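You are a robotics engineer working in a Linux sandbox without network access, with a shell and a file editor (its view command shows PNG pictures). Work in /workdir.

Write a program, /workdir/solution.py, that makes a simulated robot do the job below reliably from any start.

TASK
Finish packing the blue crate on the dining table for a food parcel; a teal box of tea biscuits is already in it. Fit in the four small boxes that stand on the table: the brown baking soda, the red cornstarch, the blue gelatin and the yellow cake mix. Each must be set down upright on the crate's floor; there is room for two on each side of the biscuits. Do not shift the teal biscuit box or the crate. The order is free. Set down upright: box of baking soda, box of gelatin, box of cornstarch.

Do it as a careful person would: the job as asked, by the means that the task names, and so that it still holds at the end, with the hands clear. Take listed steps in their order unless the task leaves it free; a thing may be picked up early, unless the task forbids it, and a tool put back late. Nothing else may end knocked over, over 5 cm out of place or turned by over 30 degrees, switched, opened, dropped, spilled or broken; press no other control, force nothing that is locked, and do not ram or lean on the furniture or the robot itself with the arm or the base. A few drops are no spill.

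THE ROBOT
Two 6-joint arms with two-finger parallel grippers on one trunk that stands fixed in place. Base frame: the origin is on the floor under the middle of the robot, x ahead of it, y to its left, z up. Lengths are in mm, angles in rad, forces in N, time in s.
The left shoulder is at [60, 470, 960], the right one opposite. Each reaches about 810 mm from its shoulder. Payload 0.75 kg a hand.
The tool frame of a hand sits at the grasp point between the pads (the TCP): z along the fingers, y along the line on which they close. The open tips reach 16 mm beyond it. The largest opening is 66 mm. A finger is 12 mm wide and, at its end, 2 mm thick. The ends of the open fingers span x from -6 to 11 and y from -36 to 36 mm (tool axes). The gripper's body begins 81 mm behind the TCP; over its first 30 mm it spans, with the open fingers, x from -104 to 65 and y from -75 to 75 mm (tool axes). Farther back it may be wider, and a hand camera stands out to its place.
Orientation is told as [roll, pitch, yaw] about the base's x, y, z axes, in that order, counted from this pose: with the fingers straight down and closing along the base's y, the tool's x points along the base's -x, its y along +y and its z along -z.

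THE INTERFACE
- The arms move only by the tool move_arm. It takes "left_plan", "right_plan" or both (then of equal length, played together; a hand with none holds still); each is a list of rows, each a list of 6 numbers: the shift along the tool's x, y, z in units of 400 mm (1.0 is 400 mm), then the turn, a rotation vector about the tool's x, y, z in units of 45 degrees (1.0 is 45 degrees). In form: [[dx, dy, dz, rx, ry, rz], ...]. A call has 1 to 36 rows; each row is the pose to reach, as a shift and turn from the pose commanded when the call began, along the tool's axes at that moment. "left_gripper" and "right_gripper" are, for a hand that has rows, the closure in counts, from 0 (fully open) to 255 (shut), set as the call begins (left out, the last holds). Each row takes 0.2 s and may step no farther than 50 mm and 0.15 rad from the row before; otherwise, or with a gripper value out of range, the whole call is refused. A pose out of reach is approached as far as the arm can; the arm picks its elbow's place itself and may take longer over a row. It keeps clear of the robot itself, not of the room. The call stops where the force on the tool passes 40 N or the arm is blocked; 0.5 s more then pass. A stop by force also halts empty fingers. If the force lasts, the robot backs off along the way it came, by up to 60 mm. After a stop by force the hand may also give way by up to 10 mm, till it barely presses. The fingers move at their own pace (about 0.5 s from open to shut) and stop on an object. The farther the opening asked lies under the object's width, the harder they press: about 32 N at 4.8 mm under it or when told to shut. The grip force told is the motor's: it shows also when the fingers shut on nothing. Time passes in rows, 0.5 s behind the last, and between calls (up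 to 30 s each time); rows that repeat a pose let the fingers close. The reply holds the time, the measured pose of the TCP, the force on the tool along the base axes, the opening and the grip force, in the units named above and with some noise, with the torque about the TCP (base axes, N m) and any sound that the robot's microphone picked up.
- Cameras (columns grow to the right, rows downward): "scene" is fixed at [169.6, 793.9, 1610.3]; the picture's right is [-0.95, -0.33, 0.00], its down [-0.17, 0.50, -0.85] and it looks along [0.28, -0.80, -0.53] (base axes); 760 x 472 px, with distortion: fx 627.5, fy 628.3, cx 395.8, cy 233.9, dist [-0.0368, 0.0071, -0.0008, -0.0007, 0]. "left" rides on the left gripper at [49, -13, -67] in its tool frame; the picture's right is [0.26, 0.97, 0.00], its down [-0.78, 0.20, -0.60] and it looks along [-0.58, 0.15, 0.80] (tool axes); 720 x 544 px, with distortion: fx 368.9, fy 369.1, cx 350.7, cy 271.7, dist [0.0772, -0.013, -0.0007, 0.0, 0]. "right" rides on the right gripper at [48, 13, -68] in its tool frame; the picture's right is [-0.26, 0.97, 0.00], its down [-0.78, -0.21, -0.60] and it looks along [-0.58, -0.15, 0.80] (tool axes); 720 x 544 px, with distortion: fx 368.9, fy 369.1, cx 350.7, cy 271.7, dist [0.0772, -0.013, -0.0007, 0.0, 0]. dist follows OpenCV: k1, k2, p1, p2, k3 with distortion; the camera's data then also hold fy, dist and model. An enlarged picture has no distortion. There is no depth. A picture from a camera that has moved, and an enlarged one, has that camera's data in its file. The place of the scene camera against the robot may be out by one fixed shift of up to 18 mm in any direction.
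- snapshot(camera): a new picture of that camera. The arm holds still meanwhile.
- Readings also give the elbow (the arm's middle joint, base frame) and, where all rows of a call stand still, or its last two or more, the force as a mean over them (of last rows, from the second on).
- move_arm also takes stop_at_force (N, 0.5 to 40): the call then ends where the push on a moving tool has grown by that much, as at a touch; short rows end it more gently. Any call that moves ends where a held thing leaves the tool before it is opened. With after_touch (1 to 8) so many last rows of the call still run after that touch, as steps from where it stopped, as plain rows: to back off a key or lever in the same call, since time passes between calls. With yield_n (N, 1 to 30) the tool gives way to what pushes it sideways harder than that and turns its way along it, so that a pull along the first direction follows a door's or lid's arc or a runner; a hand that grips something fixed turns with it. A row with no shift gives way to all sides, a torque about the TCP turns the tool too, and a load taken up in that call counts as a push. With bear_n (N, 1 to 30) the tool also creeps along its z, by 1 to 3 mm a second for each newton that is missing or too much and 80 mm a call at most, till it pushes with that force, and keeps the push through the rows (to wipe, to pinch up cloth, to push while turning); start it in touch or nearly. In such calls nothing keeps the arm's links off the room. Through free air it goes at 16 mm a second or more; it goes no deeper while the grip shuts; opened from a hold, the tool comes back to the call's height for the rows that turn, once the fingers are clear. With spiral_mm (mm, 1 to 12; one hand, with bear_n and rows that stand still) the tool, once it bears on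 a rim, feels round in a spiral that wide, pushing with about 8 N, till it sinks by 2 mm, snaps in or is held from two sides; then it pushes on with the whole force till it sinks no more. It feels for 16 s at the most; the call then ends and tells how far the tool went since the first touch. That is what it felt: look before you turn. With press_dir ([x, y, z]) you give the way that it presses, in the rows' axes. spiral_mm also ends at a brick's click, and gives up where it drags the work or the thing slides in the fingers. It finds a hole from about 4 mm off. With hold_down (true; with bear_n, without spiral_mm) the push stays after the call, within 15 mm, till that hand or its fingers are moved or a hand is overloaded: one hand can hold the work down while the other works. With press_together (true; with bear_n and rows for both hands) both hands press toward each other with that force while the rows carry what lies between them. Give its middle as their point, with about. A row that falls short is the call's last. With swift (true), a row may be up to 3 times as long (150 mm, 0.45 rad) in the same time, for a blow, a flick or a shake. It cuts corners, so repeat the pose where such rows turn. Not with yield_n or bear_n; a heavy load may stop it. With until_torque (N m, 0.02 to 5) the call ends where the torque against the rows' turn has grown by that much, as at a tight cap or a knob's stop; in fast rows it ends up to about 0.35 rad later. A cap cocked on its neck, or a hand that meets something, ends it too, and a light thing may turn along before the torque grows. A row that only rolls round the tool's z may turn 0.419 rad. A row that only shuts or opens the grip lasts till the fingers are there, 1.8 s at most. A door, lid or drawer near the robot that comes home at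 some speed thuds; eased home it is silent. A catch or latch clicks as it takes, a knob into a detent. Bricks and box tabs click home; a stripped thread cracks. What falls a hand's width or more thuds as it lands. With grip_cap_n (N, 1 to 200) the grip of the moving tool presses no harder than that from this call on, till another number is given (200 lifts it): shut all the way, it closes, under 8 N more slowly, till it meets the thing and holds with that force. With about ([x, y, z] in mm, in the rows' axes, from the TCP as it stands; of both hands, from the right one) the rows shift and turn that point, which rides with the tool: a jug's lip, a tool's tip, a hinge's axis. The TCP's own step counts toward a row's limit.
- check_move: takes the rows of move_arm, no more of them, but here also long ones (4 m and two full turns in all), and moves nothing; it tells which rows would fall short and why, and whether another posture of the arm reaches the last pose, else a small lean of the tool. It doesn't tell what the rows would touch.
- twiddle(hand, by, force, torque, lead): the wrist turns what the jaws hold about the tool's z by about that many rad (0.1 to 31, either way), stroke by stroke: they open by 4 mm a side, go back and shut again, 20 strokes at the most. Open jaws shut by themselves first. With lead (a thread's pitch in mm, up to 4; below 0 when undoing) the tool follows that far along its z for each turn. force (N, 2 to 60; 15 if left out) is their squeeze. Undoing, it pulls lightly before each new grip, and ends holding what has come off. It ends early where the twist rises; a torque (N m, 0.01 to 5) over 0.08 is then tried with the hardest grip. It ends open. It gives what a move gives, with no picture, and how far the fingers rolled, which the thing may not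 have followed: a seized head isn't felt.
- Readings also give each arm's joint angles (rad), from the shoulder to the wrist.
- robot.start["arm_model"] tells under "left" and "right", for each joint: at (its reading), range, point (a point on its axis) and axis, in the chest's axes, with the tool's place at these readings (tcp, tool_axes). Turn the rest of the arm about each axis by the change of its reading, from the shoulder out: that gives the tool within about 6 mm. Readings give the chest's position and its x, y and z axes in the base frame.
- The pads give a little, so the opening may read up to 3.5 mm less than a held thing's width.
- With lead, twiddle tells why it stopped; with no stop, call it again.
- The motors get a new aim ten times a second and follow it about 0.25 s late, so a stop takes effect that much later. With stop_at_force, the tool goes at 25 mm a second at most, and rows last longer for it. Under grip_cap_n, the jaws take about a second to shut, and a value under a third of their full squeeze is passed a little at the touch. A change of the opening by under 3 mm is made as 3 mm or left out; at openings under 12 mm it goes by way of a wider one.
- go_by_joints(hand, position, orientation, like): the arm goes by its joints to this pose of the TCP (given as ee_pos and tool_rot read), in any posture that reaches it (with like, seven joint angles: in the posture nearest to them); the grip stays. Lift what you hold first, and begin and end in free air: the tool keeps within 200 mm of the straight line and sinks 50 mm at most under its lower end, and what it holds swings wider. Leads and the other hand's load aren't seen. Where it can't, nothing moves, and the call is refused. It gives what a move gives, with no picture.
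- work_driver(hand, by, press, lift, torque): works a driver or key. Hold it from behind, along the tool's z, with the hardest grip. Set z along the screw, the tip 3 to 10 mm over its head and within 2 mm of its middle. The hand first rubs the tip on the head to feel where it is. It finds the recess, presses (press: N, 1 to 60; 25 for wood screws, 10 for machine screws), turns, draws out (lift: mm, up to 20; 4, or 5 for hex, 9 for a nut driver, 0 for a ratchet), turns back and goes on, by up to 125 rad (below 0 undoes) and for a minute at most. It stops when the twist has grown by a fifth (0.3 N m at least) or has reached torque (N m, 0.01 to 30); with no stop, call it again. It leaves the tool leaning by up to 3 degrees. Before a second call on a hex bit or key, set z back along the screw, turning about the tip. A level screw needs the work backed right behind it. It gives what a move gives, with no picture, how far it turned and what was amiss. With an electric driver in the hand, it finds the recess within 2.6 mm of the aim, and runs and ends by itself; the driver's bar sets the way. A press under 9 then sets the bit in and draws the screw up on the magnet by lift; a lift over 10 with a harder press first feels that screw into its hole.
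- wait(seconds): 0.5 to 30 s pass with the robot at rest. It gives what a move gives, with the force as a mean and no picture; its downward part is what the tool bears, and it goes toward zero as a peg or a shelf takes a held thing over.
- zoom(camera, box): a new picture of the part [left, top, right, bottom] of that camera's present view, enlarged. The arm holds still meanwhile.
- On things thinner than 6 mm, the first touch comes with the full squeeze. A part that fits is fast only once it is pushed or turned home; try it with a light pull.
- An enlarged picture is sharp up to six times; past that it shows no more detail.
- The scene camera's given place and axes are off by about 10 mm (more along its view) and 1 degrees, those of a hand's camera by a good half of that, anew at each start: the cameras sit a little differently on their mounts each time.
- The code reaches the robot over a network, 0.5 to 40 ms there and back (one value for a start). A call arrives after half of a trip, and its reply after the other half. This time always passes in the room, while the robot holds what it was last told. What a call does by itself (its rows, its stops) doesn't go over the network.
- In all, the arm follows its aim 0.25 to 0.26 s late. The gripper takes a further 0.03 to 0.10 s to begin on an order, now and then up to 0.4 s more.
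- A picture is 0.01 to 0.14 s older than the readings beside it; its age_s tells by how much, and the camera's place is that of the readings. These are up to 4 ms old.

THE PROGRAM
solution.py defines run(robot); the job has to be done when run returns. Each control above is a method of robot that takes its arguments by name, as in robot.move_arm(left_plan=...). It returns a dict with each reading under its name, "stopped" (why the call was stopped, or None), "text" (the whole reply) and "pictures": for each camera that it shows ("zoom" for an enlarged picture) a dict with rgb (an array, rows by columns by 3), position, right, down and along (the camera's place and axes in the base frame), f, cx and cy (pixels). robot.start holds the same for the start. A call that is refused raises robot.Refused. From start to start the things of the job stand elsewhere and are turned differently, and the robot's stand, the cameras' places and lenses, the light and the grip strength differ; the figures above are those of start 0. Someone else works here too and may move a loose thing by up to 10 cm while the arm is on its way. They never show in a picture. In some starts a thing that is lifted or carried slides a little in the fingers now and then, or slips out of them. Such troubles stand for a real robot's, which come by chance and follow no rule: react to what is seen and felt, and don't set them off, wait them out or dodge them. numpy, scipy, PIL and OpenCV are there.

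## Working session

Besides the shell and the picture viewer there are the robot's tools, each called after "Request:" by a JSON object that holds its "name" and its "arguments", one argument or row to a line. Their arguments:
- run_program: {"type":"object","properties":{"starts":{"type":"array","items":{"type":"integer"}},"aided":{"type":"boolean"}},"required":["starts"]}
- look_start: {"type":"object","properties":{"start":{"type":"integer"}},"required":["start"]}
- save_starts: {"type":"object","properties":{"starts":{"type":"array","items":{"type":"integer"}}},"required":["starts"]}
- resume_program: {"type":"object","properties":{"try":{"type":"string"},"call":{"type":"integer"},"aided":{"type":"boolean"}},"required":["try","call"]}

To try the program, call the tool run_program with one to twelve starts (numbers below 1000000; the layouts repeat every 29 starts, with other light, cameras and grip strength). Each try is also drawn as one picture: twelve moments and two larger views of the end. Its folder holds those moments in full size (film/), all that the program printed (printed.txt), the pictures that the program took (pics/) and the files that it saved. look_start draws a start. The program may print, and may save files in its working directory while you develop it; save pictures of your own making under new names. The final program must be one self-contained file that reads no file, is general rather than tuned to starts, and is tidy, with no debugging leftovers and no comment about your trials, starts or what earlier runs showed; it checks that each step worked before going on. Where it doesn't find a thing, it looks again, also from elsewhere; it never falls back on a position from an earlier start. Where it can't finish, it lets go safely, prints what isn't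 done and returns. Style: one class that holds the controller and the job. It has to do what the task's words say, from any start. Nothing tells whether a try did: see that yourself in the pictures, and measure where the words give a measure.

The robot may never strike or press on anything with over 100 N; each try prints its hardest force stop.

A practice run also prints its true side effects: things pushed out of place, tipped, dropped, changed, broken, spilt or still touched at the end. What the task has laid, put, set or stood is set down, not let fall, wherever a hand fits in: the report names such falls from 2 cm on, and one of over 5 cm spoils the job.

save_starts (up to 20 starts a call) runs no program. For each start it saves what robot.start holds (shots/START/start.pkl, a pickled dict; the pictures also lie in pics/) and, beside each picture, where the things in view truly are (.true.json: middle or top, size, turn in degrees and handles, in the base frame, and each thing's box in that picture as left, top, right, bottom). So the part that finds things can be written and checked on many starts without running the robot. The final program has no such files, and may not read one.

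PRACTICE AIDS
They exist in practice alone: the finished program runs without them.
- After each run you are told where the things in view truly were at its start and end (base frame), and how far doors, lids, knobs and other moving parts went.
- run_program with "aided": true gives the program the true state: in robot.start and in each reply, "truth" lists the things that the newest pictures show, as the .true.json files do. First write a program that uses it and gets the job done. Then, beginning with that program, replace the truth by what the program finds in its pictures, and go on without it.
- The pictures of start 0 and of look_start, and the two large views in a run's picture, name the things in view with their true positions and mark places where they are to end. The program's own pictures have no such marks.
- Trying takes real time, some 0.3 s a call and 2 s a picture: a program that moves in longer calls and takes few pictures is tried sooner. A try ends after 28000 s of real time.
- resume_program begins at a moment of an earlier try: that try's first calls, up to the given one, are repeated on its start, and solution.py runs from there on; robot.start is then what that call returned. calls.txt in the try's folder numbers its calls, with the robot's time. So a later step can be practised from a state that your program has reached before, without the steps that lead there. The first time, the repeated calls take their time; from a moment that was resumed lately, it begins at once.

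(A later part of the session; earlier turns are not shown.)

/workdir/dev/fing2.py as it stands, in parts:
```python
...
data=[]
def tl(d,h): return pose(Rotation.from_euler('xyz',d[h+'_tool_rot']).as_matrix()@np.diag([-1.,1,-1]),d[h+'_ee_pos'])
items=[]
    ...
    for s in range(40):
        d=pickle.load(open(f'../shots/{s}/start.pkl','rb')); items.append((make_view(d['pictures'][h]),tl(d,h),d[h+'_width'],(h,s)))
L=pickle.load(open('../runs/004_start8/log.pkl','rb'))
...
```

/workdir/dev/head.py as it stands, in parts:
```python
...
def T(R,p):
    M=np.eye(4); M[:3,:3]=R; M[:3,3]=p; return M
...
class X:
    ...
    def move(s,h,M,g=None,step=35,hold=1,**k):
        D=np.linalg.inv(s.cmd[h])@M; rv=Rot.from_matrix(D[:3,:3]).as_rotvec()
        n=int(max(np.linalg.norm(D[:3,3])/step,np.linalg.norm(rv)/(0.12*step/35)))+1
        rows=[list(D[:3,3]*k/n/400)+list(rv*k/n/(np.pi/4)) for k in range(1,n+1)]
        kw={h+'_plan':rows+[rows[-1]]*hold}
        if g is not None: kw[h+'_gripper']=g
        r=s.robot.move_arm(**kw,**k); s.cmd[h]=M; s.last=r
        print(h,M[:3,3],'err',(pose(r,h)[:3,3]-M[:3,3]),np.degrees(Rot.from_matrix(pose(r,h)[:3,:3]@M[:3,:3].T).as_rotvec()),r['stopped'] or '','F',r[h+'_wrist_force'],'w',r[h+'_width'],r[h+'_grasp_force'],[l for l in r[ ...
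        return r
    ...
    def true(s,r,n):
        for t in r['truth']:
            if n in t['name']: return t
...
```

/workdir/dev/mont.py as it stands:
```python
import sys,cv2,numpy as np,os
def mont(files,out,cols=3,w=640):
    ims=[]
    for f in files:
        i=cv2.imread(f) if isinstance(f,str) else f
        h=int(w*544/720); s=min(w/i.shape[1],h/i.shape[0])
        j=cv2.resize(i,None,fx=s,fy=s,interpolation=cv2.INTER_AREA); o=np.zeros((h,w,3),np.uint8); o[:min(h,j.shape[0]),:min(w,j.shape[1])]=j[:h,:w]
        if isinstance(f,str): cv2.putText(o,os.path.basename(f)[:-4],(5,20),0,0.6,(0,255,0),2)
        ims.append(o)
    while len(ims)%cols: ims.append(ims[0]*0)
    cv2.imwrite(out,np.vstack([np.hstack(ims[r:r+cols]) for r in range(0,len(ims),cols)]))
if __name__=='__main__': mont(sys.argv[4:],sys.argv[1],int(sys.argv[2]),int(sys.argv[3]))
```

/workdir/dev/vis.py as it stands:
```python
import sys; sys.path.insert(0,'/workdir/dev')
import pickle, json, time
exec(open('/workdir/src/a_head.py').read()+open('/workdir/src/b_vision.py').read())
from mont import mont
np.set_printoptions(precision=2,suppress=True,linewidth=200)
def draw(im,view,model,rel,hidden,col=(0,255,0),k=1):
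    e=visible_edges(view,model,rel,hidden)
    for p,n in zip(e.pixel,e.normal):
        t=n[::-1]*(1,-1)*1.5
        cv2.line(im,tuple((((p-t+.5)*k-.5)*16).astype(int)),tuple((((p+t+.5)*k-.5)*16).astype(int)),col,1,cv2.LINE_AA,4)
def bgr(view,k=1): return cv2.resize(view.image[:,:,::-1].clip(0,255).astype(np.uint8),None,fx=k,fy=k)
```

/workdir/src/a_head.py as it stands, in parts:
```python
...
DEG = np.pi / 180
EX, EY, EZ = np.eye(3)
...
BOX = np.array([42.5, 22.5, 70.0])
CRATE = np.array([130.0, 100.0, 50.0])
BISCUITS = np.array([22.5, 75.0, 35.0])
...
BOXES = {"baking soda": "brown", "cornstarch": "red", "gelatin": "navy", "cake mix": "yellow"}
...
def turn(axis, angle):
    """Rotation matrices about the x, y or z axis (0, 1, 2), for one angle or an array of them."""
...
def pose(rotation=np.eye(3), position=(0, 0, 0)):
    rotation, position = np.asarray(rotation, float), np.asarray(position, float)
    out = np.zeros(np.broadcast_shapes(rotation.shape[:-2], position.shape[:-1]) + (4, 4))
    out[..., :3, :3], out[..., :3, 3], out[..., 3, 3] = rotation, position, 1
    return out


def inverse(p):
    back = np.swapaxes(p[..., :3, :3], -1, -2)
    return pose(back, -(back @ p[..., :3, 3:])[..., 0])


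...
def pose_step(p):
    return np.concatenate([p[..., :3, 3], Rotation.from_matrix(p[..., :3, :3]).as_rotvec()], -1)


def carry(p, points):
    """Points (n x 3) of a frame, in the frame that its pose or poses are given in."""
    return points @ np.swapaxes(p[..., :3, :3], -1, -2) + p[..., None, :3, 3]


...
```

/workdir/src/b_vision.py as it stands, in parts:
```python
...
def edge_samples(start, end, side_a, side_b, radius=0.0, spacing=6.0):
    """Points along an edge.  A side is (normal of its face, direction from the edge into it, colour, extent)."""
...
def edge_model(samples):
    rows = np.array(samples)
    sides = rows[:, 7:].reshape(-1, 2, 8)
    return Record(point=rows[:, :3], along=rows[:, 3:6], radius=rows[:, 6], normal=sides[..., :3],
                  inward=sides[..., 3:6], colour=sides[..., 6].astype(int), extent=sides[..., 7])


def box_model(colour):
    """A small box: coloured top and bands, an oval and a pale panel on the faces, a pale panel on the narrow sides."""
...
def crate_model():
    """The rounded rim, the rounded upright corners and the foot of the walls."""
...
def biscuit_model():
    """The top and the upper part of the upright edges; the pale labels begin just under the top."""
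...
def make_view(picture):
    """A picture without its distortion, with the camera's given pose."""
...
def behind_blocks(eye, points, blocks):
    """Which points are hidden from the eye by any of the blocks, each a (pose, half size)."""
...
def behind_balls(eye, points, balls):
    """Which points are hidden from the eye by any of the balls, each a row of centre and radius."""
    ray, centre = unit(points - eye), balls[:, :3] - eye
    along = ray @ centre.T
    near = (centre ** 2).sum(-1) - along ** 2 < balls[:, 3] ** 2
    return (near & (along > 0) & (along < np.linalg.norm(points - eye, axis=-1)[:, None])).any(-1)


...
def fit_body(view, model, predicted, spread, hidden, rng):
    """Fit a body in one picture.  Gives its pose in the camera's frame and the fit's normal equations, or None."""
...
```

```bash
cd /workdir/dev; cat > cal1.py <<'EOF'
from vis import *
rng=np.random.default_rng(0)
def tl(d,h): return pose(Rotation.from_euler('xyz',d[h+'_tool_rot']).as_matrix()@np.diag([-1.,1,-1]),d[h+'_ee_pos'])
def moved(m,P):
    R=P[:3,:3]; return Record(point=carry(P,m.point),along=m.along@R.T,radius=m.radius,normal=m.normal@R.T,inward=m.inward@R.T,colour=m.colour,extent=m.extent)
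def cat(ms): return Record(**{k:np.concatenate([getattr(m,k) for m in ms]) for k in vars(ms[0])})
def finger_model(w):
    o=[]
    for s in(-1,1):
        f=lambda *v:(np.array(v)+[0,w/2,0])*(1,s,1)
        for a,b,inw,n,sp,t0,t1 in ((f(7.9,3.1,16),f(16.2,19.6,-24),-EX,EX,2.5,.03,0),(f(8,.2,16.3),f(-1.7,.1,16.3),s*EY,np.array([.6,0,-.8]),1.5,.1,.1),(f(-1.7,.1,16.3),f(-16,4,-24),s*EY,np.array([.6,0,-.8]),2.5,.03,0)):
            o+=edge_samples(a+(b-a)*t0,b+(a-b)*t1,(n,inw,'dark',20),(-n,inw,'dark',20),0,sp)
    return edge_model(o)
def world(things):
    ms=[];bl=[]
    for t in things:
        P=pose(turn(2,t['yaw']*DEG),t['centre'])
        if 'crate' in t['name']:
            ms.append(moved(crate_model(),P)); x,y,z=CRATE
            for s in(-1,1):
                bl+=[(P@pose(position=(s*(x-2),0,-2.5)),np.array([1,y-8,z-2.5])),(P@pose(position=(0,s*(y-2),-2.5)),np.array([x-8,1,z-2.5]))]
        elif 'biscuit' in t['name']:
            P=P@pose(turn(2,-90*DEG)); ms.append(moved(biscuit_model(),P)); bl.append((P,BISCUITS-1))
        else:
            ms.append(moved(box_model(BOXES[t['name'][7:]]),P)); bl.append((P,BOX-1))
    return cat(ms),bl
def finger_balls(w):
    out=[]
    for s in(-1,1):
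        for z in np.arange(14,-60,-5.):
            t=(16-z)/40; out.append((3-3*t,s*(w/2+2+10*t),z,7+10*t))
    return np.array(out)
if __name__=='__main__':
  res=[]
  for s in (11,8,13,2):
    L=pickle.load(open(f'../runs/005_start{s}/log.pkl','rb')); th={}
    for l in L:
        for t in l[1]['truth']: th.setdefault(t['name'],t)
    M,bl=world(th.values()); ims=[]
    for c,r,last in L:
        t0=time.time()
        v=make_view(r['pictures'][c]); T=tl(last,c); w=last[c+'_width']
        rel=inverse(v.given)@T; cc=inverse(rel)[:3,3]; K=np.eye(6); K[:3,3:]=np.array([[0,-cc[2],cc[1]],[cc[2],0,-cc[0]],[-cc[1],cc[0],0]])
        fm=finger_model(w); nohid=lambda P,e:np.zeros(len(P),bool)
        ff=fit_body(v,fm,rel,K@np.diag([4.5**2]*3+[(0.6*DEG)**2]*3)@K.T,nohid,rng)
        fb=finger_balls(w); fb[:,:3]=carry(ff.relative,fb[:,:3])
        G=v.given; Mc=moved(M,inverse(G)); blc=[(inverse(G)@P,h) for P,h in bl]
        def hid(P,e): 
            b=fb.copy(); b[:,:3]+=e
            return behind_blocks(e,P,blc)|behind_balls(e,P,b)
        f=fit_body(v,Mc,np.eye(4),np.diag([9.**2]*3+[(2.2*DEG)**2]*3),hid,rng)
        C=G@inverse(f.relative)
        Tt=C@ff.relative
        d=np.r_[Tt[:3,3]-T[:3,3],Rotation.from_matrix(Tt[:3,:3]@T[:3,:3].T).as_rotvec()/DEG]
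        print(s,c,'sup %.2f %.2f n %d'%(ff.support,f.support,f.count),d,pose_step(ff.relative@inverse(rel))*[1,1,1,57,57,57],'%.2fs'%(time.time()-t0))
        res.append(Record(s=s,h=c,q=np.array(last[c+'_joint angles']),T=T,G=G,C=C,fing=ff,fit=f,F=last[c+'_wrist_force']))
        im=bgr(v); draw(im,v,Mc,np.eye(4),hid,(0,0,255)); draw(im,v,Mc,f.relative,hid); draw(im,v,fm,ff.relative,nohid); ims.append(im)
    mont(ims[::3],f'../pics/cal{s}.png',3,600)
  pickle.dump(res,open('cal.pkl','wb'))
EOF
python3 cal1.py
```

```text
11 left sup 0.85 0.82 n 521 [ 2.7   6.69  1.83 -3.62  1.73  3.75] [-0.37  5.86  1.21 -0.14  0.01  0.17] 0.09s
11 left sup 0.84 0.77 n 515 [ 6.77  7.56  2.54 -3.41  2.64  3.27] [-0.5   5.96  1.04 -0.1  -0.12  0.18] 0.07s
11 left sup 0.80 0.86 n 469 [ 0.37 12.06 14.66 -4.52  1.77  1.69] [-3.67  7.93 -5.45  0.    0.36 -0.85] 0.06s
11 left sup 0.91 0.83 n 559 [-0.35 -0.07  4.38 -3.93  1.49  3.02] [-0.58  5.79  0.75 -0.05 -0.04  0.26] 0.07s
11 left sup 0.89 0.80 n 506 [-0.67  0.55  3.48 -3.69  2.46  1.32] [-0.64  5.84  0.53 -0.1  -0.1   0.29] 0.07s
11 left sup 0.81 0.85 n 416 [ 5.7   7.53  6.26 -4.    1.57  3.04] [-0.34  5.75  1.27 -0.12 -0.11  0.23] 0.06s
11 left sup 0.86 0.83 n 561 [ 5.6   4.73  8.78 -4.2   1.21  3.35] [-0.64  5.78  1.47 -0.16 -0.11  0.27] 0.07s
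11 left sup 0.89 0.82 n 639 [ 0.14 -0.03  7.17 -4.23  1.47  1.15] [-0.43  5.65  0.8  -0.06 -0.1   0.23] 0.08s
11 left sup 0.90 0.84 n 463 [ 0.62  1.99  4.4  -3.57  2.35  1.3 ] [-0.88  5.92  0.83 -0.08 -0.07  0.23] 0.06s
11 left sup 0.88 0.77 n 572 [ 1.08  3.56  0.72 -2.75  2.97  2.1 ] [-0.47  6.06  1.01 -0.05 -0.03  0.23] 0.08s
11 left sup 0.81 0.86 n 335 [ 6.24  8.42  9.38 -4.36  0.51  3.25] [-0.55  6.32  1.11 -0.07 -0.09  0.28] 0.06s
11 left sup 0.87 0.76 n 442 [ 0.61  1.64  3.7  -4.04  1.43  2.81] [-0.63  6.    0.9  -0.08 -0.04  0.17] 0.07s
11 left sup 0.86 0.82 n 369 [ 5.08  5.54  4.53 -3.28  2.82  2.16] [-0.64  5.86  1.21 -0.07 -0.06  0.24] 0.05s
11 right sup 0.89 0.80 n 532 [ 0.4   0.29  0.16 -0.75 -0.62  3.08] [-4.63 -3.99 -1.43  0.32 -0.19 -0.29] 0.07s
11 right sup 0.89 0.83 n 445 [-1.9   1.46 -2.59 -1.23 -2.04  2.75] [-4.18 -3.89 -1.55  0.3  -0.35 -0.27] 0.07s
11 right sup 0.91 0.81 n 614 [ 0.55  0.11  0.4  -1.02 -0.67  3.16] [-4.66 -3.4  -1.83  0.34 -0.26 -0.27] 0.08s
11 right sup 0.91 0.85 n 517 [-0.5   2.52  1.42 -1.97 -2.    3.  ] [-4.6  -3.77 -1.14  0.35 -0.17 -0.31] 0.07s
11 right sup 0.89 0.80 n 445 [-1.09  0.61 -0.87 -1.76 -2.26  2.84] [-4.75 -3.76 -1.36  0.32 -0.29 -0.31] 0.07s
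11 right sup 0.89 0.83 n 510 [-0.91  2.18  0.93 -2.04 -2.15  2.91] [-4.81 -3.66 -1.42  0.37 -0.15 -0.3 ] 0.07s
11 right sup 0.91 0.80 n 364 [ 1.12  0.63  1.62 -1.55 -1.17  3.05] [-4.37 -3.58 -1.5   0.32 -0.3  -0.35] 0.05s
11 right sup 0.90 0.84 n 315 [-0.52  2.61  1.   -2.04 -1.64  3.05] [-4.33 -3.65 -1.37  0.36 -0.17 -0.31] 0.05s
11 right sup 0.91 0.78 n 448 [ 0.63  1.07  0.04 -0.77 -1.1   3.25] [-4.65 -3.77 -1.31  0.34 -0.23 -0.29] 0.07s
11 right sup 0.88 0.75 n 450 [-0.13  0.12 -1.78 -0.69 -1.21  3.26] [-4.69 -4.02 -1.52  0.36 -0.25 -0.26] 0.07s
11 right sup 0.88 0.82 n 463 [ 0.53  1.   -0.62 -1.89 -1.97  2.88] [-4.71 -4.09 -1.04  0.32 -0.23 -0.29] 0.07s
11 right sup 0.89 0.82 n 608 [-0.52  0.44 -0.77 -1.28 -1.46  3.13] [-4.52 -3.72 -1.49  0.34 -0.28 -0.28] 0.08s
11 right sup 0.89 0.77 n 509 [-0.71  0.62 -0.34 -1.36 -1.92  3.14] [-4.53 -3.85 -1.52  0.42 -0.35 -0.29] 0.07sTraceback (most recent call last):
  File "/workdir/dev/cal1.py", line 39, in <module>
    M,bl=world(th.values()); ims=[]
         ~~~~~^^^^^^^^^^^^^
  File "/workdir/dev/cal1.py", line 25, in world
    ms.append(moved(box_model(BOXES[t['name'][7:]]),P)); bl.append((P,BOX-1))
                              ~~~~~^^^^^^^^^^^^^^^
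KeyError: 'erving board'
```

```bash
cd /workdir/dev; sed -i "s/        else:\n            ms.append/XX/" cal1.py; python3 - <<'EOF'
s=open('cal1.py').read()
s=s.replace("        else:\n            ms.append(moved(box_model","        elif t['name'][7:] in BOXES:\n            ms.append(moved(box_model")
open('cal1.py','w').write(s)
EOF
python3 cal1.py | tail -78; python3 - <<'EOF'
import json,glob,collections
c=collections.Counter()
for f in glob.glob('/workdir/shots/*/pics/*.true.json'):
    for t in json.load(open(f))['things']: c[t['name']]+=1
print(c)
import pickle
L=pickle.load(open('/workdir/runs/005_start8/log.pkl','rb'))
th={}
for l in L:
    for t in l[1]['truth']: th.setdefault(t['name'],t)
for t in th.values(): print(t)
EOF
```

```text
11 left sup 0.85 0.82 n 521 [ 2.7   6.69  1.83 -3.62  1.73  3.75] [-0.37  5.86  1.21 -0.14  0.01  0.17] 0.09s
11 left sup 0.84 0.77 n 515 [ 6.77  7.56  2.54 -3.41  2.64  3.27] [-0.5   5.96  1.04 -0.1  -0.12  0.18] 0.07s
11 left sup 0.80 0.86 n 469 [ 0.37 12.06 14.66 -4.52  1.77  1.69] [-3.67  7.93 -5.45  0.    0.36 -0.85] 0.06s
11 left sup 0.91 0.83 n 559 [-0.35 -0.07  4.38 -3.93  1.49  3.02] [-0.58  5.79  0.75 -0.05 -0.04  0.26] 0.07s
11 left sup 0.89 0.80 n 506 [-0.67  0.55  3.48 -3.69  2.46  1.32] [-0.64  5.84  0.53 -0.1  -0.1   0.29] 0.07s
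11 left sup 0.81 0.85 n 416 [ 5.7   7.53  6.26 -4.    1.57  3.04] [-0.34  5.75  1.27 -0.12 -0.11  0.23] 0.06s
11 left sup 0.86 0.83 n 561 [ 5.6   4.73  8.78 -4.2   1.21  3.35] [-0.64  5.78  1.47 -0.16 -0.11  0.27] 0.07s
11 left sup 0.89 0.82 n 639 [ 0.14 -0.03  7.17 -4.23  1.47  1.15] [-0.43  5.65  0.8  -0.06 -0.1   0.23] 0.07s
11 left sup 0.90 0.84 n 463 [ 0.62  1.99  4.4  -3.57  2.35  1.3 ] [-0.88  5.92  0.83 -0.08 -0.07  0.23] 0.06s
11 left sup 0.88 0.77 n 572 [ 1.08  3.56  0.72 -2.75  2.97  2.1 ] [-0.47  6.06  1.01 -0.05 -0.03  0.23] 0.07s
11 left sup 0.81 0.86 n 335 [ 6.24  8.42  9.38 -4.36  0.51  3.25] [-0.55  6.32  1.11 -0.07 -0.09  0.28] 0.05s
11 left sup 0.87 0.76 n 442 [ 0.61  1.64  3.7  -4.04  1.43  2.81] [-0.63  6.    0.9  -0.08 -0.04  0.17] 0.06s
11 left sup 0.86 0.82 n 369 [ 5.08  5.54  4.53 -3.28  2.82  2.16] [-0.64  5.86  1.21 -0.07 -0.06  0.24] 0.05s
11 right sup 0.89 0.80 n 532 [ 0.4   0.29  0.16 -0.75 -0.62  3.08] [-4.63 -3.99 -1.43  0.32 -0.19 -0.29] 0.07s
11 right sup 0.89 0.83 n 445 [-1.9   1.46 -2.59 -1.23 -2.04  2.75] [-4.18 -3.89 -1.55  0.3  -0.35 -0.27] 0.06s
11 right sup 0.91 0.81 n 614 [ 0.55  0.11  0.4  -1.02 -0.67  3.16] [-4.66 -3.4  -1.83  0.34 -0.26 -0.27] 0.07s
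11 right sup 0.91 0.85 n 517 [-0.5   2.52  1.42 -1.97 -2.    3.  ] [-4.6  -3.77 -1.14  0.35 -0.17 -0.31] 0.07s
11 right sup 0.89 0.80 n 445 [-1.09  0.61 -0.87 -1.76 -2.26  2.84] [-4.75 -3.76 -1.36  0.32 -0.29 -0.31] 0.07s
11 right sup 0.89 0.83 n 510 [-0.91  2.18  0.93 -2.04 -2.15  2.91] [-4.81 -3.66 -1.42  0.37 -0.15 -0.3 ] 0.07s
11 right sup 0.91 0.80 n 364 [ 1.12  0.63  1.62 -1.55 -1.17  3.05] [-4.37 -3.58 -1.5   0.32 -0.3  -0.35] 0.05s
11 right sup 0.90 0.84 n 315 [-0.52  2.61  1.   -2.04 -1.64  3.05] [-4.33 -3.65 -1.37  0.36 -0.17 -0.31] 0.05s
11 right sup 0.91 0.78 n 448 [ 0.63  1.07  0.04 -0.77 -1.1   3.25] [-4.65 -3.77 -1.31  0.34 -0.23 -0.29] 0.06s
11 right sup 0.88 0.75 n 450 [-0.13  0.12 -1.78 -0.69 -1.21  3.26] [-4.69 -4.02 -1.52  0.36 -0.25 -0.26] 0.06s
11 right sup 0.88 0.82 n 463 [ 0.53  1.   -0.62 -1.89 -1.97  2.88] [-4.71 -4.09 -1.04  0.32 -0.23 -0.29] 0.06s
11 right sup 0.89 0.82 n 608 [-0.52  0.44 -0.77 -1.28 -1.46  3.13] [-4.52 -3.72 -1.49  0.34 -0.28 -0.28] 0.07s
11 right sup 0.89 0.77 n 509 [-0.71  0.62 -0.34 -1.36 -1.92  3.14] [-4.53 -3.85 -1.52  0.42 -0.35 -0.29] 0.07s
8 left sup 0.89 0.78 n 428 [-3.66 -5.67  3.14  1.94 -2.79 -2.17] [ 4.05 -2.04  6.64  0.01  0.   -0.16] 0.06s
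8 left sup 0.90 0.75 n 244 [-0.33 -5.62  0.51  1.55 -2.56 -2.4 ] [ 4.04 -1.85  6.4   0.05 -0.06 -0.12] 0.04s
8 left sup 0.88 0.83 n 519 [-0.7  -2.72  0.62  1.63 -2.54 -2.27] [ 3.88 -1.73  5.82  0.03  0.03 -0.14] 0.07s
8 left sup 0.90 0.80 n 603 [-1.27 -3.81 -0.9   1.02 -2.35 -1.78] [ 4.33 -2.02  5.41  0.04 -0.05 -0.14] 0.08s
8 left sup 0.84 0.82 n 478 [-3.62 -3.73 -0.91  2.14 -2.92 -1.39] [ 3.86 -1.81  6.6   0.05 -0.04 -0.12] 0.07s
8 left sup 0.79 0.85 n 414 [-4.37  3.6  -1.89  1.49 -2.08 -0.84] [ 1.69 -0.53 -0.5   0.04  0.25 -0.91] 0.06s
8 left sup 0.90 0.82 n 631 [-0.62 -2.5  -0.68  1.53 -2.43 -1.6 ] [ 4.14 -1.53  5.73  0.06  0.02 -0.13] 0.07s
8 left sup 0.86 0.84 n 330 [-3.15 -4.77 -1.86  1.44 -3.16 -1.58] [ 4.32 -1.76  6.41  0.09 -0.09 -0.09] 0.05s
8 left sup 0.89 0.80 n 361 [-2.79 -4.81 -0.31  1.15 -3.   -1.98] [ 3.81 -1.75  5.87  0.08 -0.01 -0.09] 0.06s
8 left sup 0.88 0.76 n 358 [-0.91 -3.45  1.16  2.19 -2.39 -2.24] [ 3.75 -2.21  6.12  0.08 -0.   -0.08] 0.06s
8 left sup 0.88 0.87 n 324 [-3.14 -4.87 -1.43  1.27 -3.18 -1.54] [ 3.91 -2.06  6.35  0.   -0.04 -0.12] 0.05s
8 left sup 0.82 0.82 n 403 [-7.75  2.65 -1.46  1.83 -2.06 -1.04] [ 1.11 -0.13 -0.24  0.05  0.32 -0.93] 0.06s
8 left sup 0.89 0.78 n 514 [-0.3  -3.17 -0.33  1.4  -2.35 -1.79] [ 4.16 -1.78  5.65  0.08 -0.   -0.07] 0.07s
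8 right sup 0.90 0.89 n 400 [ 3.58 -3.89 -3.44 -2.2  -0.28  0.67] [ 1.26  3.73 -2.   -0.01  0.12  0.11] 0.06s
8 right sup 0.86 0.80 n 363 [-0.19 -3.2   4.04  0.12  0.12  1.74] [ 1.82  3.53 -1.51  0.03 -0.05  0.13] 0.05s
8 right sup 0.91 0.83 n 277 [ 1.52 -3.12 -1.44 -1.88  0.48  1.13] [ 1.24  3.62 -2.55  0.03  0.05  0.13] 0.05s
8 right sup 0.88 0.83 n 424 [ 0.29 -0.2  -2.31 -0.7   0.13  1.6 ] [ 1.77  3.88 -1.67  0.03  0.02  0.2 ] 0.06s
8 right sup 0.90 0.83 n 484 [ 2.72 -2.12 -2.91 -1.6   0.32  1.43] [ 1.64  3.97 -1.88  0.04  0.09  0.16] 0.07s
8 right sup 0.91 0.81 n 284 [ 0.27 -1.74 -2.1  -1.17  0.37  1.42] [ 1.74  4.03 -2.22  0.04  0.02  0.13] 0.04s
8 right sup 0.91 0.86 n 224 [ 2.1  -3.43 -3.57 -1.79  0.19  1.06] [ 1.48  3.71 -2.16  0.01  0.12  0.12] 0.04s
8 right sup 0.91 0.77 n 288 [ 0.86 -3.44 -1.6  -1.54  0.34  1.41] [ 1.59  3.55 -2.11  0.01  0.08  0.09] 0.05s
8 right sup 0.87 0.81 n 448 [ 0.14 -2.18 -1.13 -0.39  0.5   1.74] [ 1.46  3.84 -2.15  0.03  0.08  0.1 ] 0.06s
8 right sup 0.90 0.87 n 363 [ 2.2  -1.55 -4.2  -0.89  0.31  1.69] [ 1.51  3.42 -2.01  0.05  0.09  0.17] 0.05s
8 right sup 0.90 0.80 n 377 [-0.14  0.36  0.01 -0.02  0.23  1.75] [ 1.54  3.9  -1.91 -0.03  0.07  0.16] 0.05s
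8 right sup 0.90 0.79 n 426 [ 0.28 -2.15 -2.5  -1.07  0.18  1.57] [ 1.71  3.67 -1.74 -0.    0.03  0.13] 0.06s
8 right sup 0.91 0.82 n 436 [ 1.4  -3.35 -2.63 -1.75  0.05  1.22] [ 1.43  3.83 -2.12  0.03  0.13  0.16] 0.06s
Counter({'box of baking soda': 120, 'recycling crate': 120, 'box of gelatin': 120, 'box of cornstarch': 120, 'box of cake mix': 120, 'box of tea biscuits': 114})
{'name': 'box of baking soda', 'centre': [579.0, -375.0, 825.0], 'size': [85.0, 45.0, 140.0], 'yaw': 129.0, 'tilt': 0, 'foot_top_z': [755.0, 895.0]}
{'name': 'recycling crate', 'centre': [530.0, -100.0, 805.0], 'size': [260.0, 200.0, 100.0], 'yaw': 0.0, 'tilt': 0, 'foot_top_z': [755.0, 855.0]}
{'name': 'box of gelatin', 'centre': [600.0, 120.0, 825.0], 'size': [85.0, 45.0, 140.0], 'yaw': 0.0, 'tilt': 0, 'foot_top_z': [755.0, 895.0]}
{'name': 'box of cornstarch', 'centre': [406.0, -386.0, 825.0], 'size': [85.0, 45.0, 140.0], 'yaw': 93.0, 'tilt': 0, 'foot_top_z': [755.0, 895.0]}
{'name': 'box of cake mix', 'centre': [459.0, 169.0, 825.0], 'size': [85.0, 45.0, 140.0], 'yaw': 84.0, 'tilt': 0, 'foot_top_z': [755.0, 895.0]}
{'name': 'box of tea biscuits', 'centre': [530.0, -100.0, 794.0], 'size': [150.0, 45.0, 70.0], 'yaw': 90.0, 'tilt': 0, 'foot_top_z': [759.0, 829.0]}
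{'name': 'round serving board', 'centre': [900.0, 100.0, 763.0], 'size': [290.0, 290.0, 16.0], 'yaw': 0.0, 'tilt': 0, 'foot_top_z': [755.0, 771.0]}Traceback (most recent call last):
  File "/workdir/dev/cal1.py", line 39, in <module>
    M,bl=world(th.values()); ims=[]
         ~~~~~^^^^^^^^^^^^^
  File "/workdir/dev/cal1.py", line 17, in world
    P=pose(turn(2,t['yaw']*DEG),t['centre'])
                  ~^^^^^^^
KeyError: 'yaw'
```

View /workdir/pics/cal11.png

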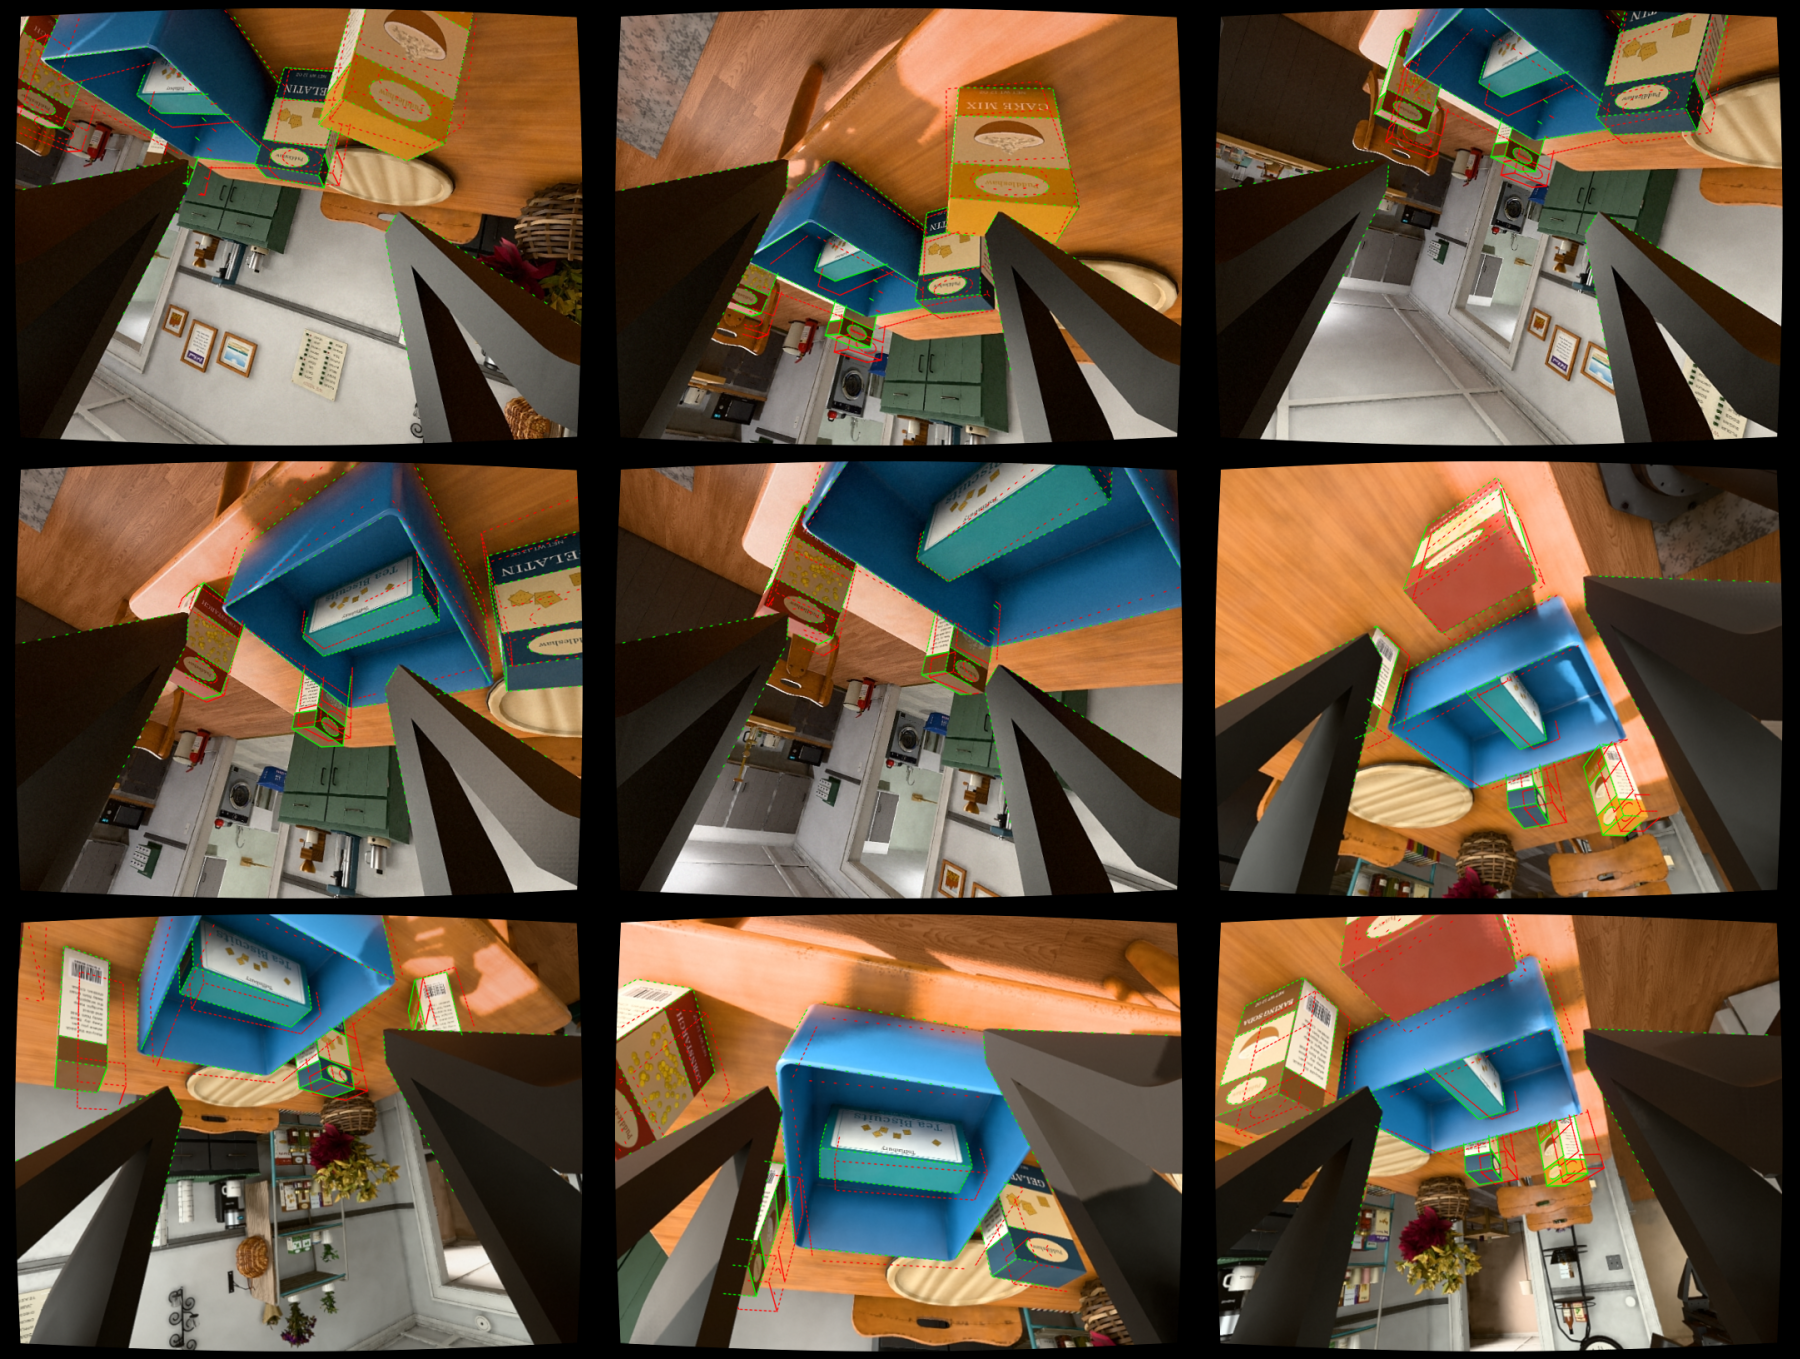

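```bash
cd /workdir/dev; python3 - <<'EOF'
s=open('cal1.py').read()
s=s.replace("        P=pose(turn(2,t['yaw']*DEG),t['centre'])\n","        if 'yaw' not in t: print(t); continue\n        P=pose(turn(2,t['yaw']*DEG),t['centre'])\n")
open('cal1.py','w').write(s)
EOF
python3 cal1.py | tail -56
```

```text
8 right sup 0.90 0.79 n 426 [ 0.28 -2.15 -2.5  -1.07  0.18  1.57] [ 1.71  3.67 -1.74 -0.    0.03  0.13] 0.06s
8 right sup 0.91 0.82 n 436 [ 1.4  -3.35 -2.63 -1.75  0.05  1.22] [ 1.43  3.83 -2.12  0.03  0.13  0.16] 0.06s
{'name': 'near table leaf', 'centre': [775.0, -120.0, 720.0], 'handles': [[775.0, -330.0, 720.0]], 'moves': 'slides', 'axis': [0.0, -1.0, 0.0], 'now': 0.0, 'shut_open': [0.0, 300.0]}
13 left sup 0.85 0.85 n 519 [-1.68  0.45  0.47 -0.28  0.89  1.63] [ -5.92  -0.32 -10.31  -0.48  -0.21  -0.52] 0.08s
13 left sup 0.87 0.80 n 469 [-1.31 -1.2   0.91 -0.17  0.61  1.55] [ -5.73  -0.33 -10.6   -0.35  -0.24  -0.51] 0.08s
13 left sup 0.90 0.88 n 447 [-0.72 -3.29  1.27 -0.82 -0.34  2.23] [ -5.75  -0.59 -11.08  -0.38  -0.18  -0.48] 0.07s
13 left sup 0.85 0.81 n 563 [-1.1  -0.92 -1.44  1.47  0.76  2.05] [ -6.07  -0.13 -10.05  -0.42  -0.29  -0.5 ] 0.07s
13 left sup 0.90 0.84 n 734 [-0.6   0.32  0.2   0.86  0.33  2.  ] [ -5.81  -0.29 -10.71  -0.29  -0.32  -0.56] 0.09s
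13 left sup 0.89 0.83 n 740 [ 0.45 -1.18 -0.17  0.97 -0.53  2.23] [ -5.97  -0.61 -10.53  -0.31  -0.25  -0.5 ] 0.09s
13 left sup 0.86 0.86 n 378 [-2.23 -1.13  0.38  0.21  1.03  1.64] [ -6.27  -0.22 -10.01  -0.42  -0.28  -0.49] 0.06s
13 left sup 0.85 0.85 n 724 [-1.93 -0.21 -1.37  0.77  1.49  1.55] [-5.97 -0.28 -9.92 -0.33 -0.29 -0.48] 0.09s
13 left sup 0.89 0.82 n 749 [ 0.07 -0.08  0.3   1.21  0.23  2.39] [ -5.97  -0.52 -10.56  -0.31  -0.25  -0.52] 0.09s
13 left sup 0.90 0.84 n 544 [-0.01 -1.29  0.32  0.58  0.06  2.21] [ -6.01  -0.34 -10.97  -0.38  -0.2   -0.52] 0.08s
13 left sup 0.89 0.87 n 344 [ 0.2  -1.97  1.1   0.16  0.26  2.21] [ -5.99  -0.58 -10.83  -0.37  -0.19  -0.5 ] 0.06s
13 left sup 0.89 0.77 n 232 [-0.06 -1.11  0.21  0.22 -0.26  2.17] [ -5.74  -0.89 -10.9   -0.4   -0.19  -0.57] 0.05s
13 left sup 0.90 0.81 n 609 [-0.75 -2.26  1.47 -0.08  0.25  1.97] [ -6.14  -0.18 -10.81  -0.38  -0.17  -0.49] 0.08s
13 right sup 0.89 0.80 n 208 [ 3.11 -2.97  4.45  0.85 -2.07  0.64] [-5.64  0.61  4.79 -0.06 -0.19 -0.22] 0.04s
13 right sup 0.91 0.82 n 302 [-0.07  1.36  3.98  0.86 -0.69  1.53] [-5.49  0.89  4.62 -0.1  -0.1  -0.24] 0.05s
13 right sup 0.90 0.82 n 320 [ 1.09 -1.47  4.64  1.41 -0.69  1.65] [-5.76  0.18  4.88 -0.15 -0.08 -0.21] 0.05s
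13 right sup 0.90 0.78 n 318 [ 2.51 -3.22  5.36  1.48 -2.32  0.37] [-5.64  0.28  4.75 -0.14 -0.14 -0.16] 0.05s
13 right sup 0.91 0.84 n 438 [-1.64  1.01  2.05  1.9  -0.22  2.33] [-5.74  0.37  4.59 -0.09 -0.16 -0.27] 0.07s
13 right sup 0.91 0.83 n 471 [-2.08 -1.57  0.59  0.13  0.26  1.63] [-5.85  0.61  4.85 -0.12 -0.04 -0.2 ] 0.07s
13 right sup 0.89 0.81 n 415 [-0.75 -0.67  4.1   1.03 -1.04  1.05] [-5.44  0.55  5.   -0.14 -0.21 -0.25] 0.06s
13 right sup 0.91 0.82 n 486 [-1.67 -1.11  2.89  0.44 -0.33  1.22] [-5.81  0.6   4.73 -0.12 -0.12 -0.2 ] 0.07s
13 right sup 0.91 0.80 n 360 [-2.39 -0.43  2.43  1.22 -0.15  2.31] [-5.59  0.62  4.88 -0.04 -0.16 -0.24] 0.05s
13 right sup 0.90 0.89 n 238 [-0.87 -1.2   0.99  0.44  0.28  1.91] [-5.81  0.77  5.02  0.04  0.03 -0.29] 0.04s
13 right sup 0.89 0.77 n 373 [-1.26  0.38  3.15  1.96 -0.34  2.2 ] [-5.75  0.64  4.6  -0.01 -0.16 -0.28] 0.06s
13 right sup 0.89 0.84 n 401 [-0.08 -1.21  3.12  0.9  -0.62  1.64] [-5.87  0.47  5.24 -0.07 -0.03 -0.22] 0.06s
13 right sup 0.91 0.84 n 346 [ 0.45 -1.7   6.71  1.45 -1.28  1.42] [-5.69  0.51  4.73 -0.09 -0.18 -0.23] 0.05s
{'name': 'near table leaf', 'centre': [675.0, -320.0, 720.0], 'handles': [[675.0, -530.0, 720.0]], 'moves': 'slides', 'axis': [0.0, -1.0, 0.0], 'now': 0.0, 'shut_open': [0.0, 300.0]}
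2 left sup 0.91 0.77 n 248 [ 2.79  3.58 -3.85  0.91  1.07  0.04] [-0.22 -1.68  8.88 -0.17 -0.03  0.1 ] 0.05s
2 left sup 0.89 0.79 n 398 [ 0.5   3.18 -1.31  0.73  1.03 -0.04] [ 0.31 -1.98  8.35 -0.17 -0.05  0.14] 0.06s
2 left sup 0.85 0.83 n 415 [ 0.65  0.77 -2.16  0.45  0.92 -0.57] [ 0.03 -1.98  9.69 -0.14 -0.09  0.17] 0.06s
2 left sup 0.81 0.87 n 395 [-1.77  9.57  2.54  0.44  1.5  -0.17] [-2.92  0.25  1.71 -0.1   0.31 -0.77] 0.05s
2 left sup 0.82 0.84 n 401 [-0.97  7.94  2.28  0.7   1.99 -0.2 ] [-3.04  0.12  1.74 -0.1   0.23 -0.76] 0.06s
2 left sup 0.91 0.80 n 600 [ 0.39  2.04 -0.27  0.7   0.98 -0.18] [-0.31 -1.79  8.66 -0.17 -0.03  0.14] 0.08s
2 left sup 0.91 0.82 n 635 [ 1.89  3.   -0.69  1.11  0.9   0.09] [ 0.06 -2.05  8.78 -0.17 -0.01  0.08] 0.08s
2 left sup 0.90 0.81 n 697 [ 1.    2.86 -0.34  0.85  1.08  0.07] [ 0.08 -2.04  8.5  -0.19 -0.03  0.05] 0.09s
2 left sup 0.90 0.79 n 319 [ 2.4   3.91 -3.36  1.12  0.75 -0.05] [ 0.01 -1.86  8.72 -0.16 -0.01  0.13] 0.05s
2 left sup 0.81 0.82 n 244 [-3.55  8.44  3.23 -0.13  1.6  -0.24] [-2.84  0.22  1.68 -0.16  0.26 -0.83] 0.04s
2 left sup 0.90 0.78 n 345 [ 1.47  2.46 -0.84  0.78  1.12 -0.06] [ 0.01 -1.82  8.58 -0.16 -0.06  0.1 ] 0.05s
2 left sup 0.82 0.84 n 450 [-2.31  7.39  2.01  0.42  1.78 -0.09] [-2.89  0.24  1.89 -0.09  0.22 -0.75] 0.06s
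2 left sup 0.87 0.85 n 437 [ 2.8   3.19 -4.32  1.01  0.95 -0.19] [ 0.02 -1.96  9.05 -0.14 -0.05  0.11] 0.06s
2 right sup 0.92 0.81 n 119 [ 0.23  2.18  0.52  0.34 -1.23  1.36] [-2.15  7.39 -4.85 -0.33 -0.09  0.02] 0.03s
2 right sup 0.90 0.82 n 416 [ 1.3  -0.16  3.06 -0.1  -1.93  0.79] [-2.24  7.24 -4.17 -0.36 -0.05 -0.02] 0.06s
2 right sup 0.91 0.86 n 233 [ 1.3   1.2   1.93 -0.05 -1.59  0.95] [-2.14  7.2  -4.38 -0.33 -0.1  -0.01] 0.04s
2 right sup 0.92 0.84 n 236 [ 0.22  3.74  1.8   0.78 -0.93  1.41] [-2.18  7.38 -4.63 -0.35 -0.02 -0.03] 0.05s
2 right sup 0.90 0.74 n 425 [ 0.59  0.7  -0.11  0.07 -1.89  1.  ] [-2.29  7.29 -4.57 -0.25 -0.07 -0.  ] 0.06s
2 right sup 0.90 0.81 n 296 [-0.1  -1.09 -0.04 -0.84 -2.01  0.35] [-2.06  7.36 -4.5  -0.31 -0.18  0.03] 0.05s
2 right sup 0.92 0.88 n 279 [ 0.86  2.76  1.45  0.68 -0.83  1.26] [-1.54  7.51 -4.46 -0.38 -0.08  0.04] 0.06s
2 right sup 0.91 0.81 n 365 [-0.06  0.61  1.84  0.21 -2.04  0.69] [-2.07  7.39 -4.8  -0.36 -0.09  0.03] 0.06s
2 right sup 0.91 0.86 n 359 [-1.63  4.2   2.49  0.84 -1.1   1.42] [-2.09  7.49 -4.5  -0.24  0.01 -0.03] 0.06s
2 right sup 0.91 0.87 n 434 [-1.2   5.16  1.19  0.61 -0.95  1.38] [-1.7   7.11 -4.09 -0.4  -0.08 -0.06] 0.06s
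2 right sup 0.90 0.77 n 509 [-0.02  1.44  0.2   0.39 -1.41  1.55] [-2.54  6.99 -4.63 -0.31  0.01 -0.08] 0.07s
2 right sup 0.91 0.85 n 286 [-0.41  0.56  0.17  0.19 -2.1   0.73] [-2.03  6.98 -4.71 -0.37 -0.09  0.02] 0.05s
2 right sup 0.92 0.87 n 323 [-0.41  3.68  1.31  0.85 -0.93  1.36] [-1.68  7.69 -4.28 -0.38 -0.09 -0.01] 0.06s
```

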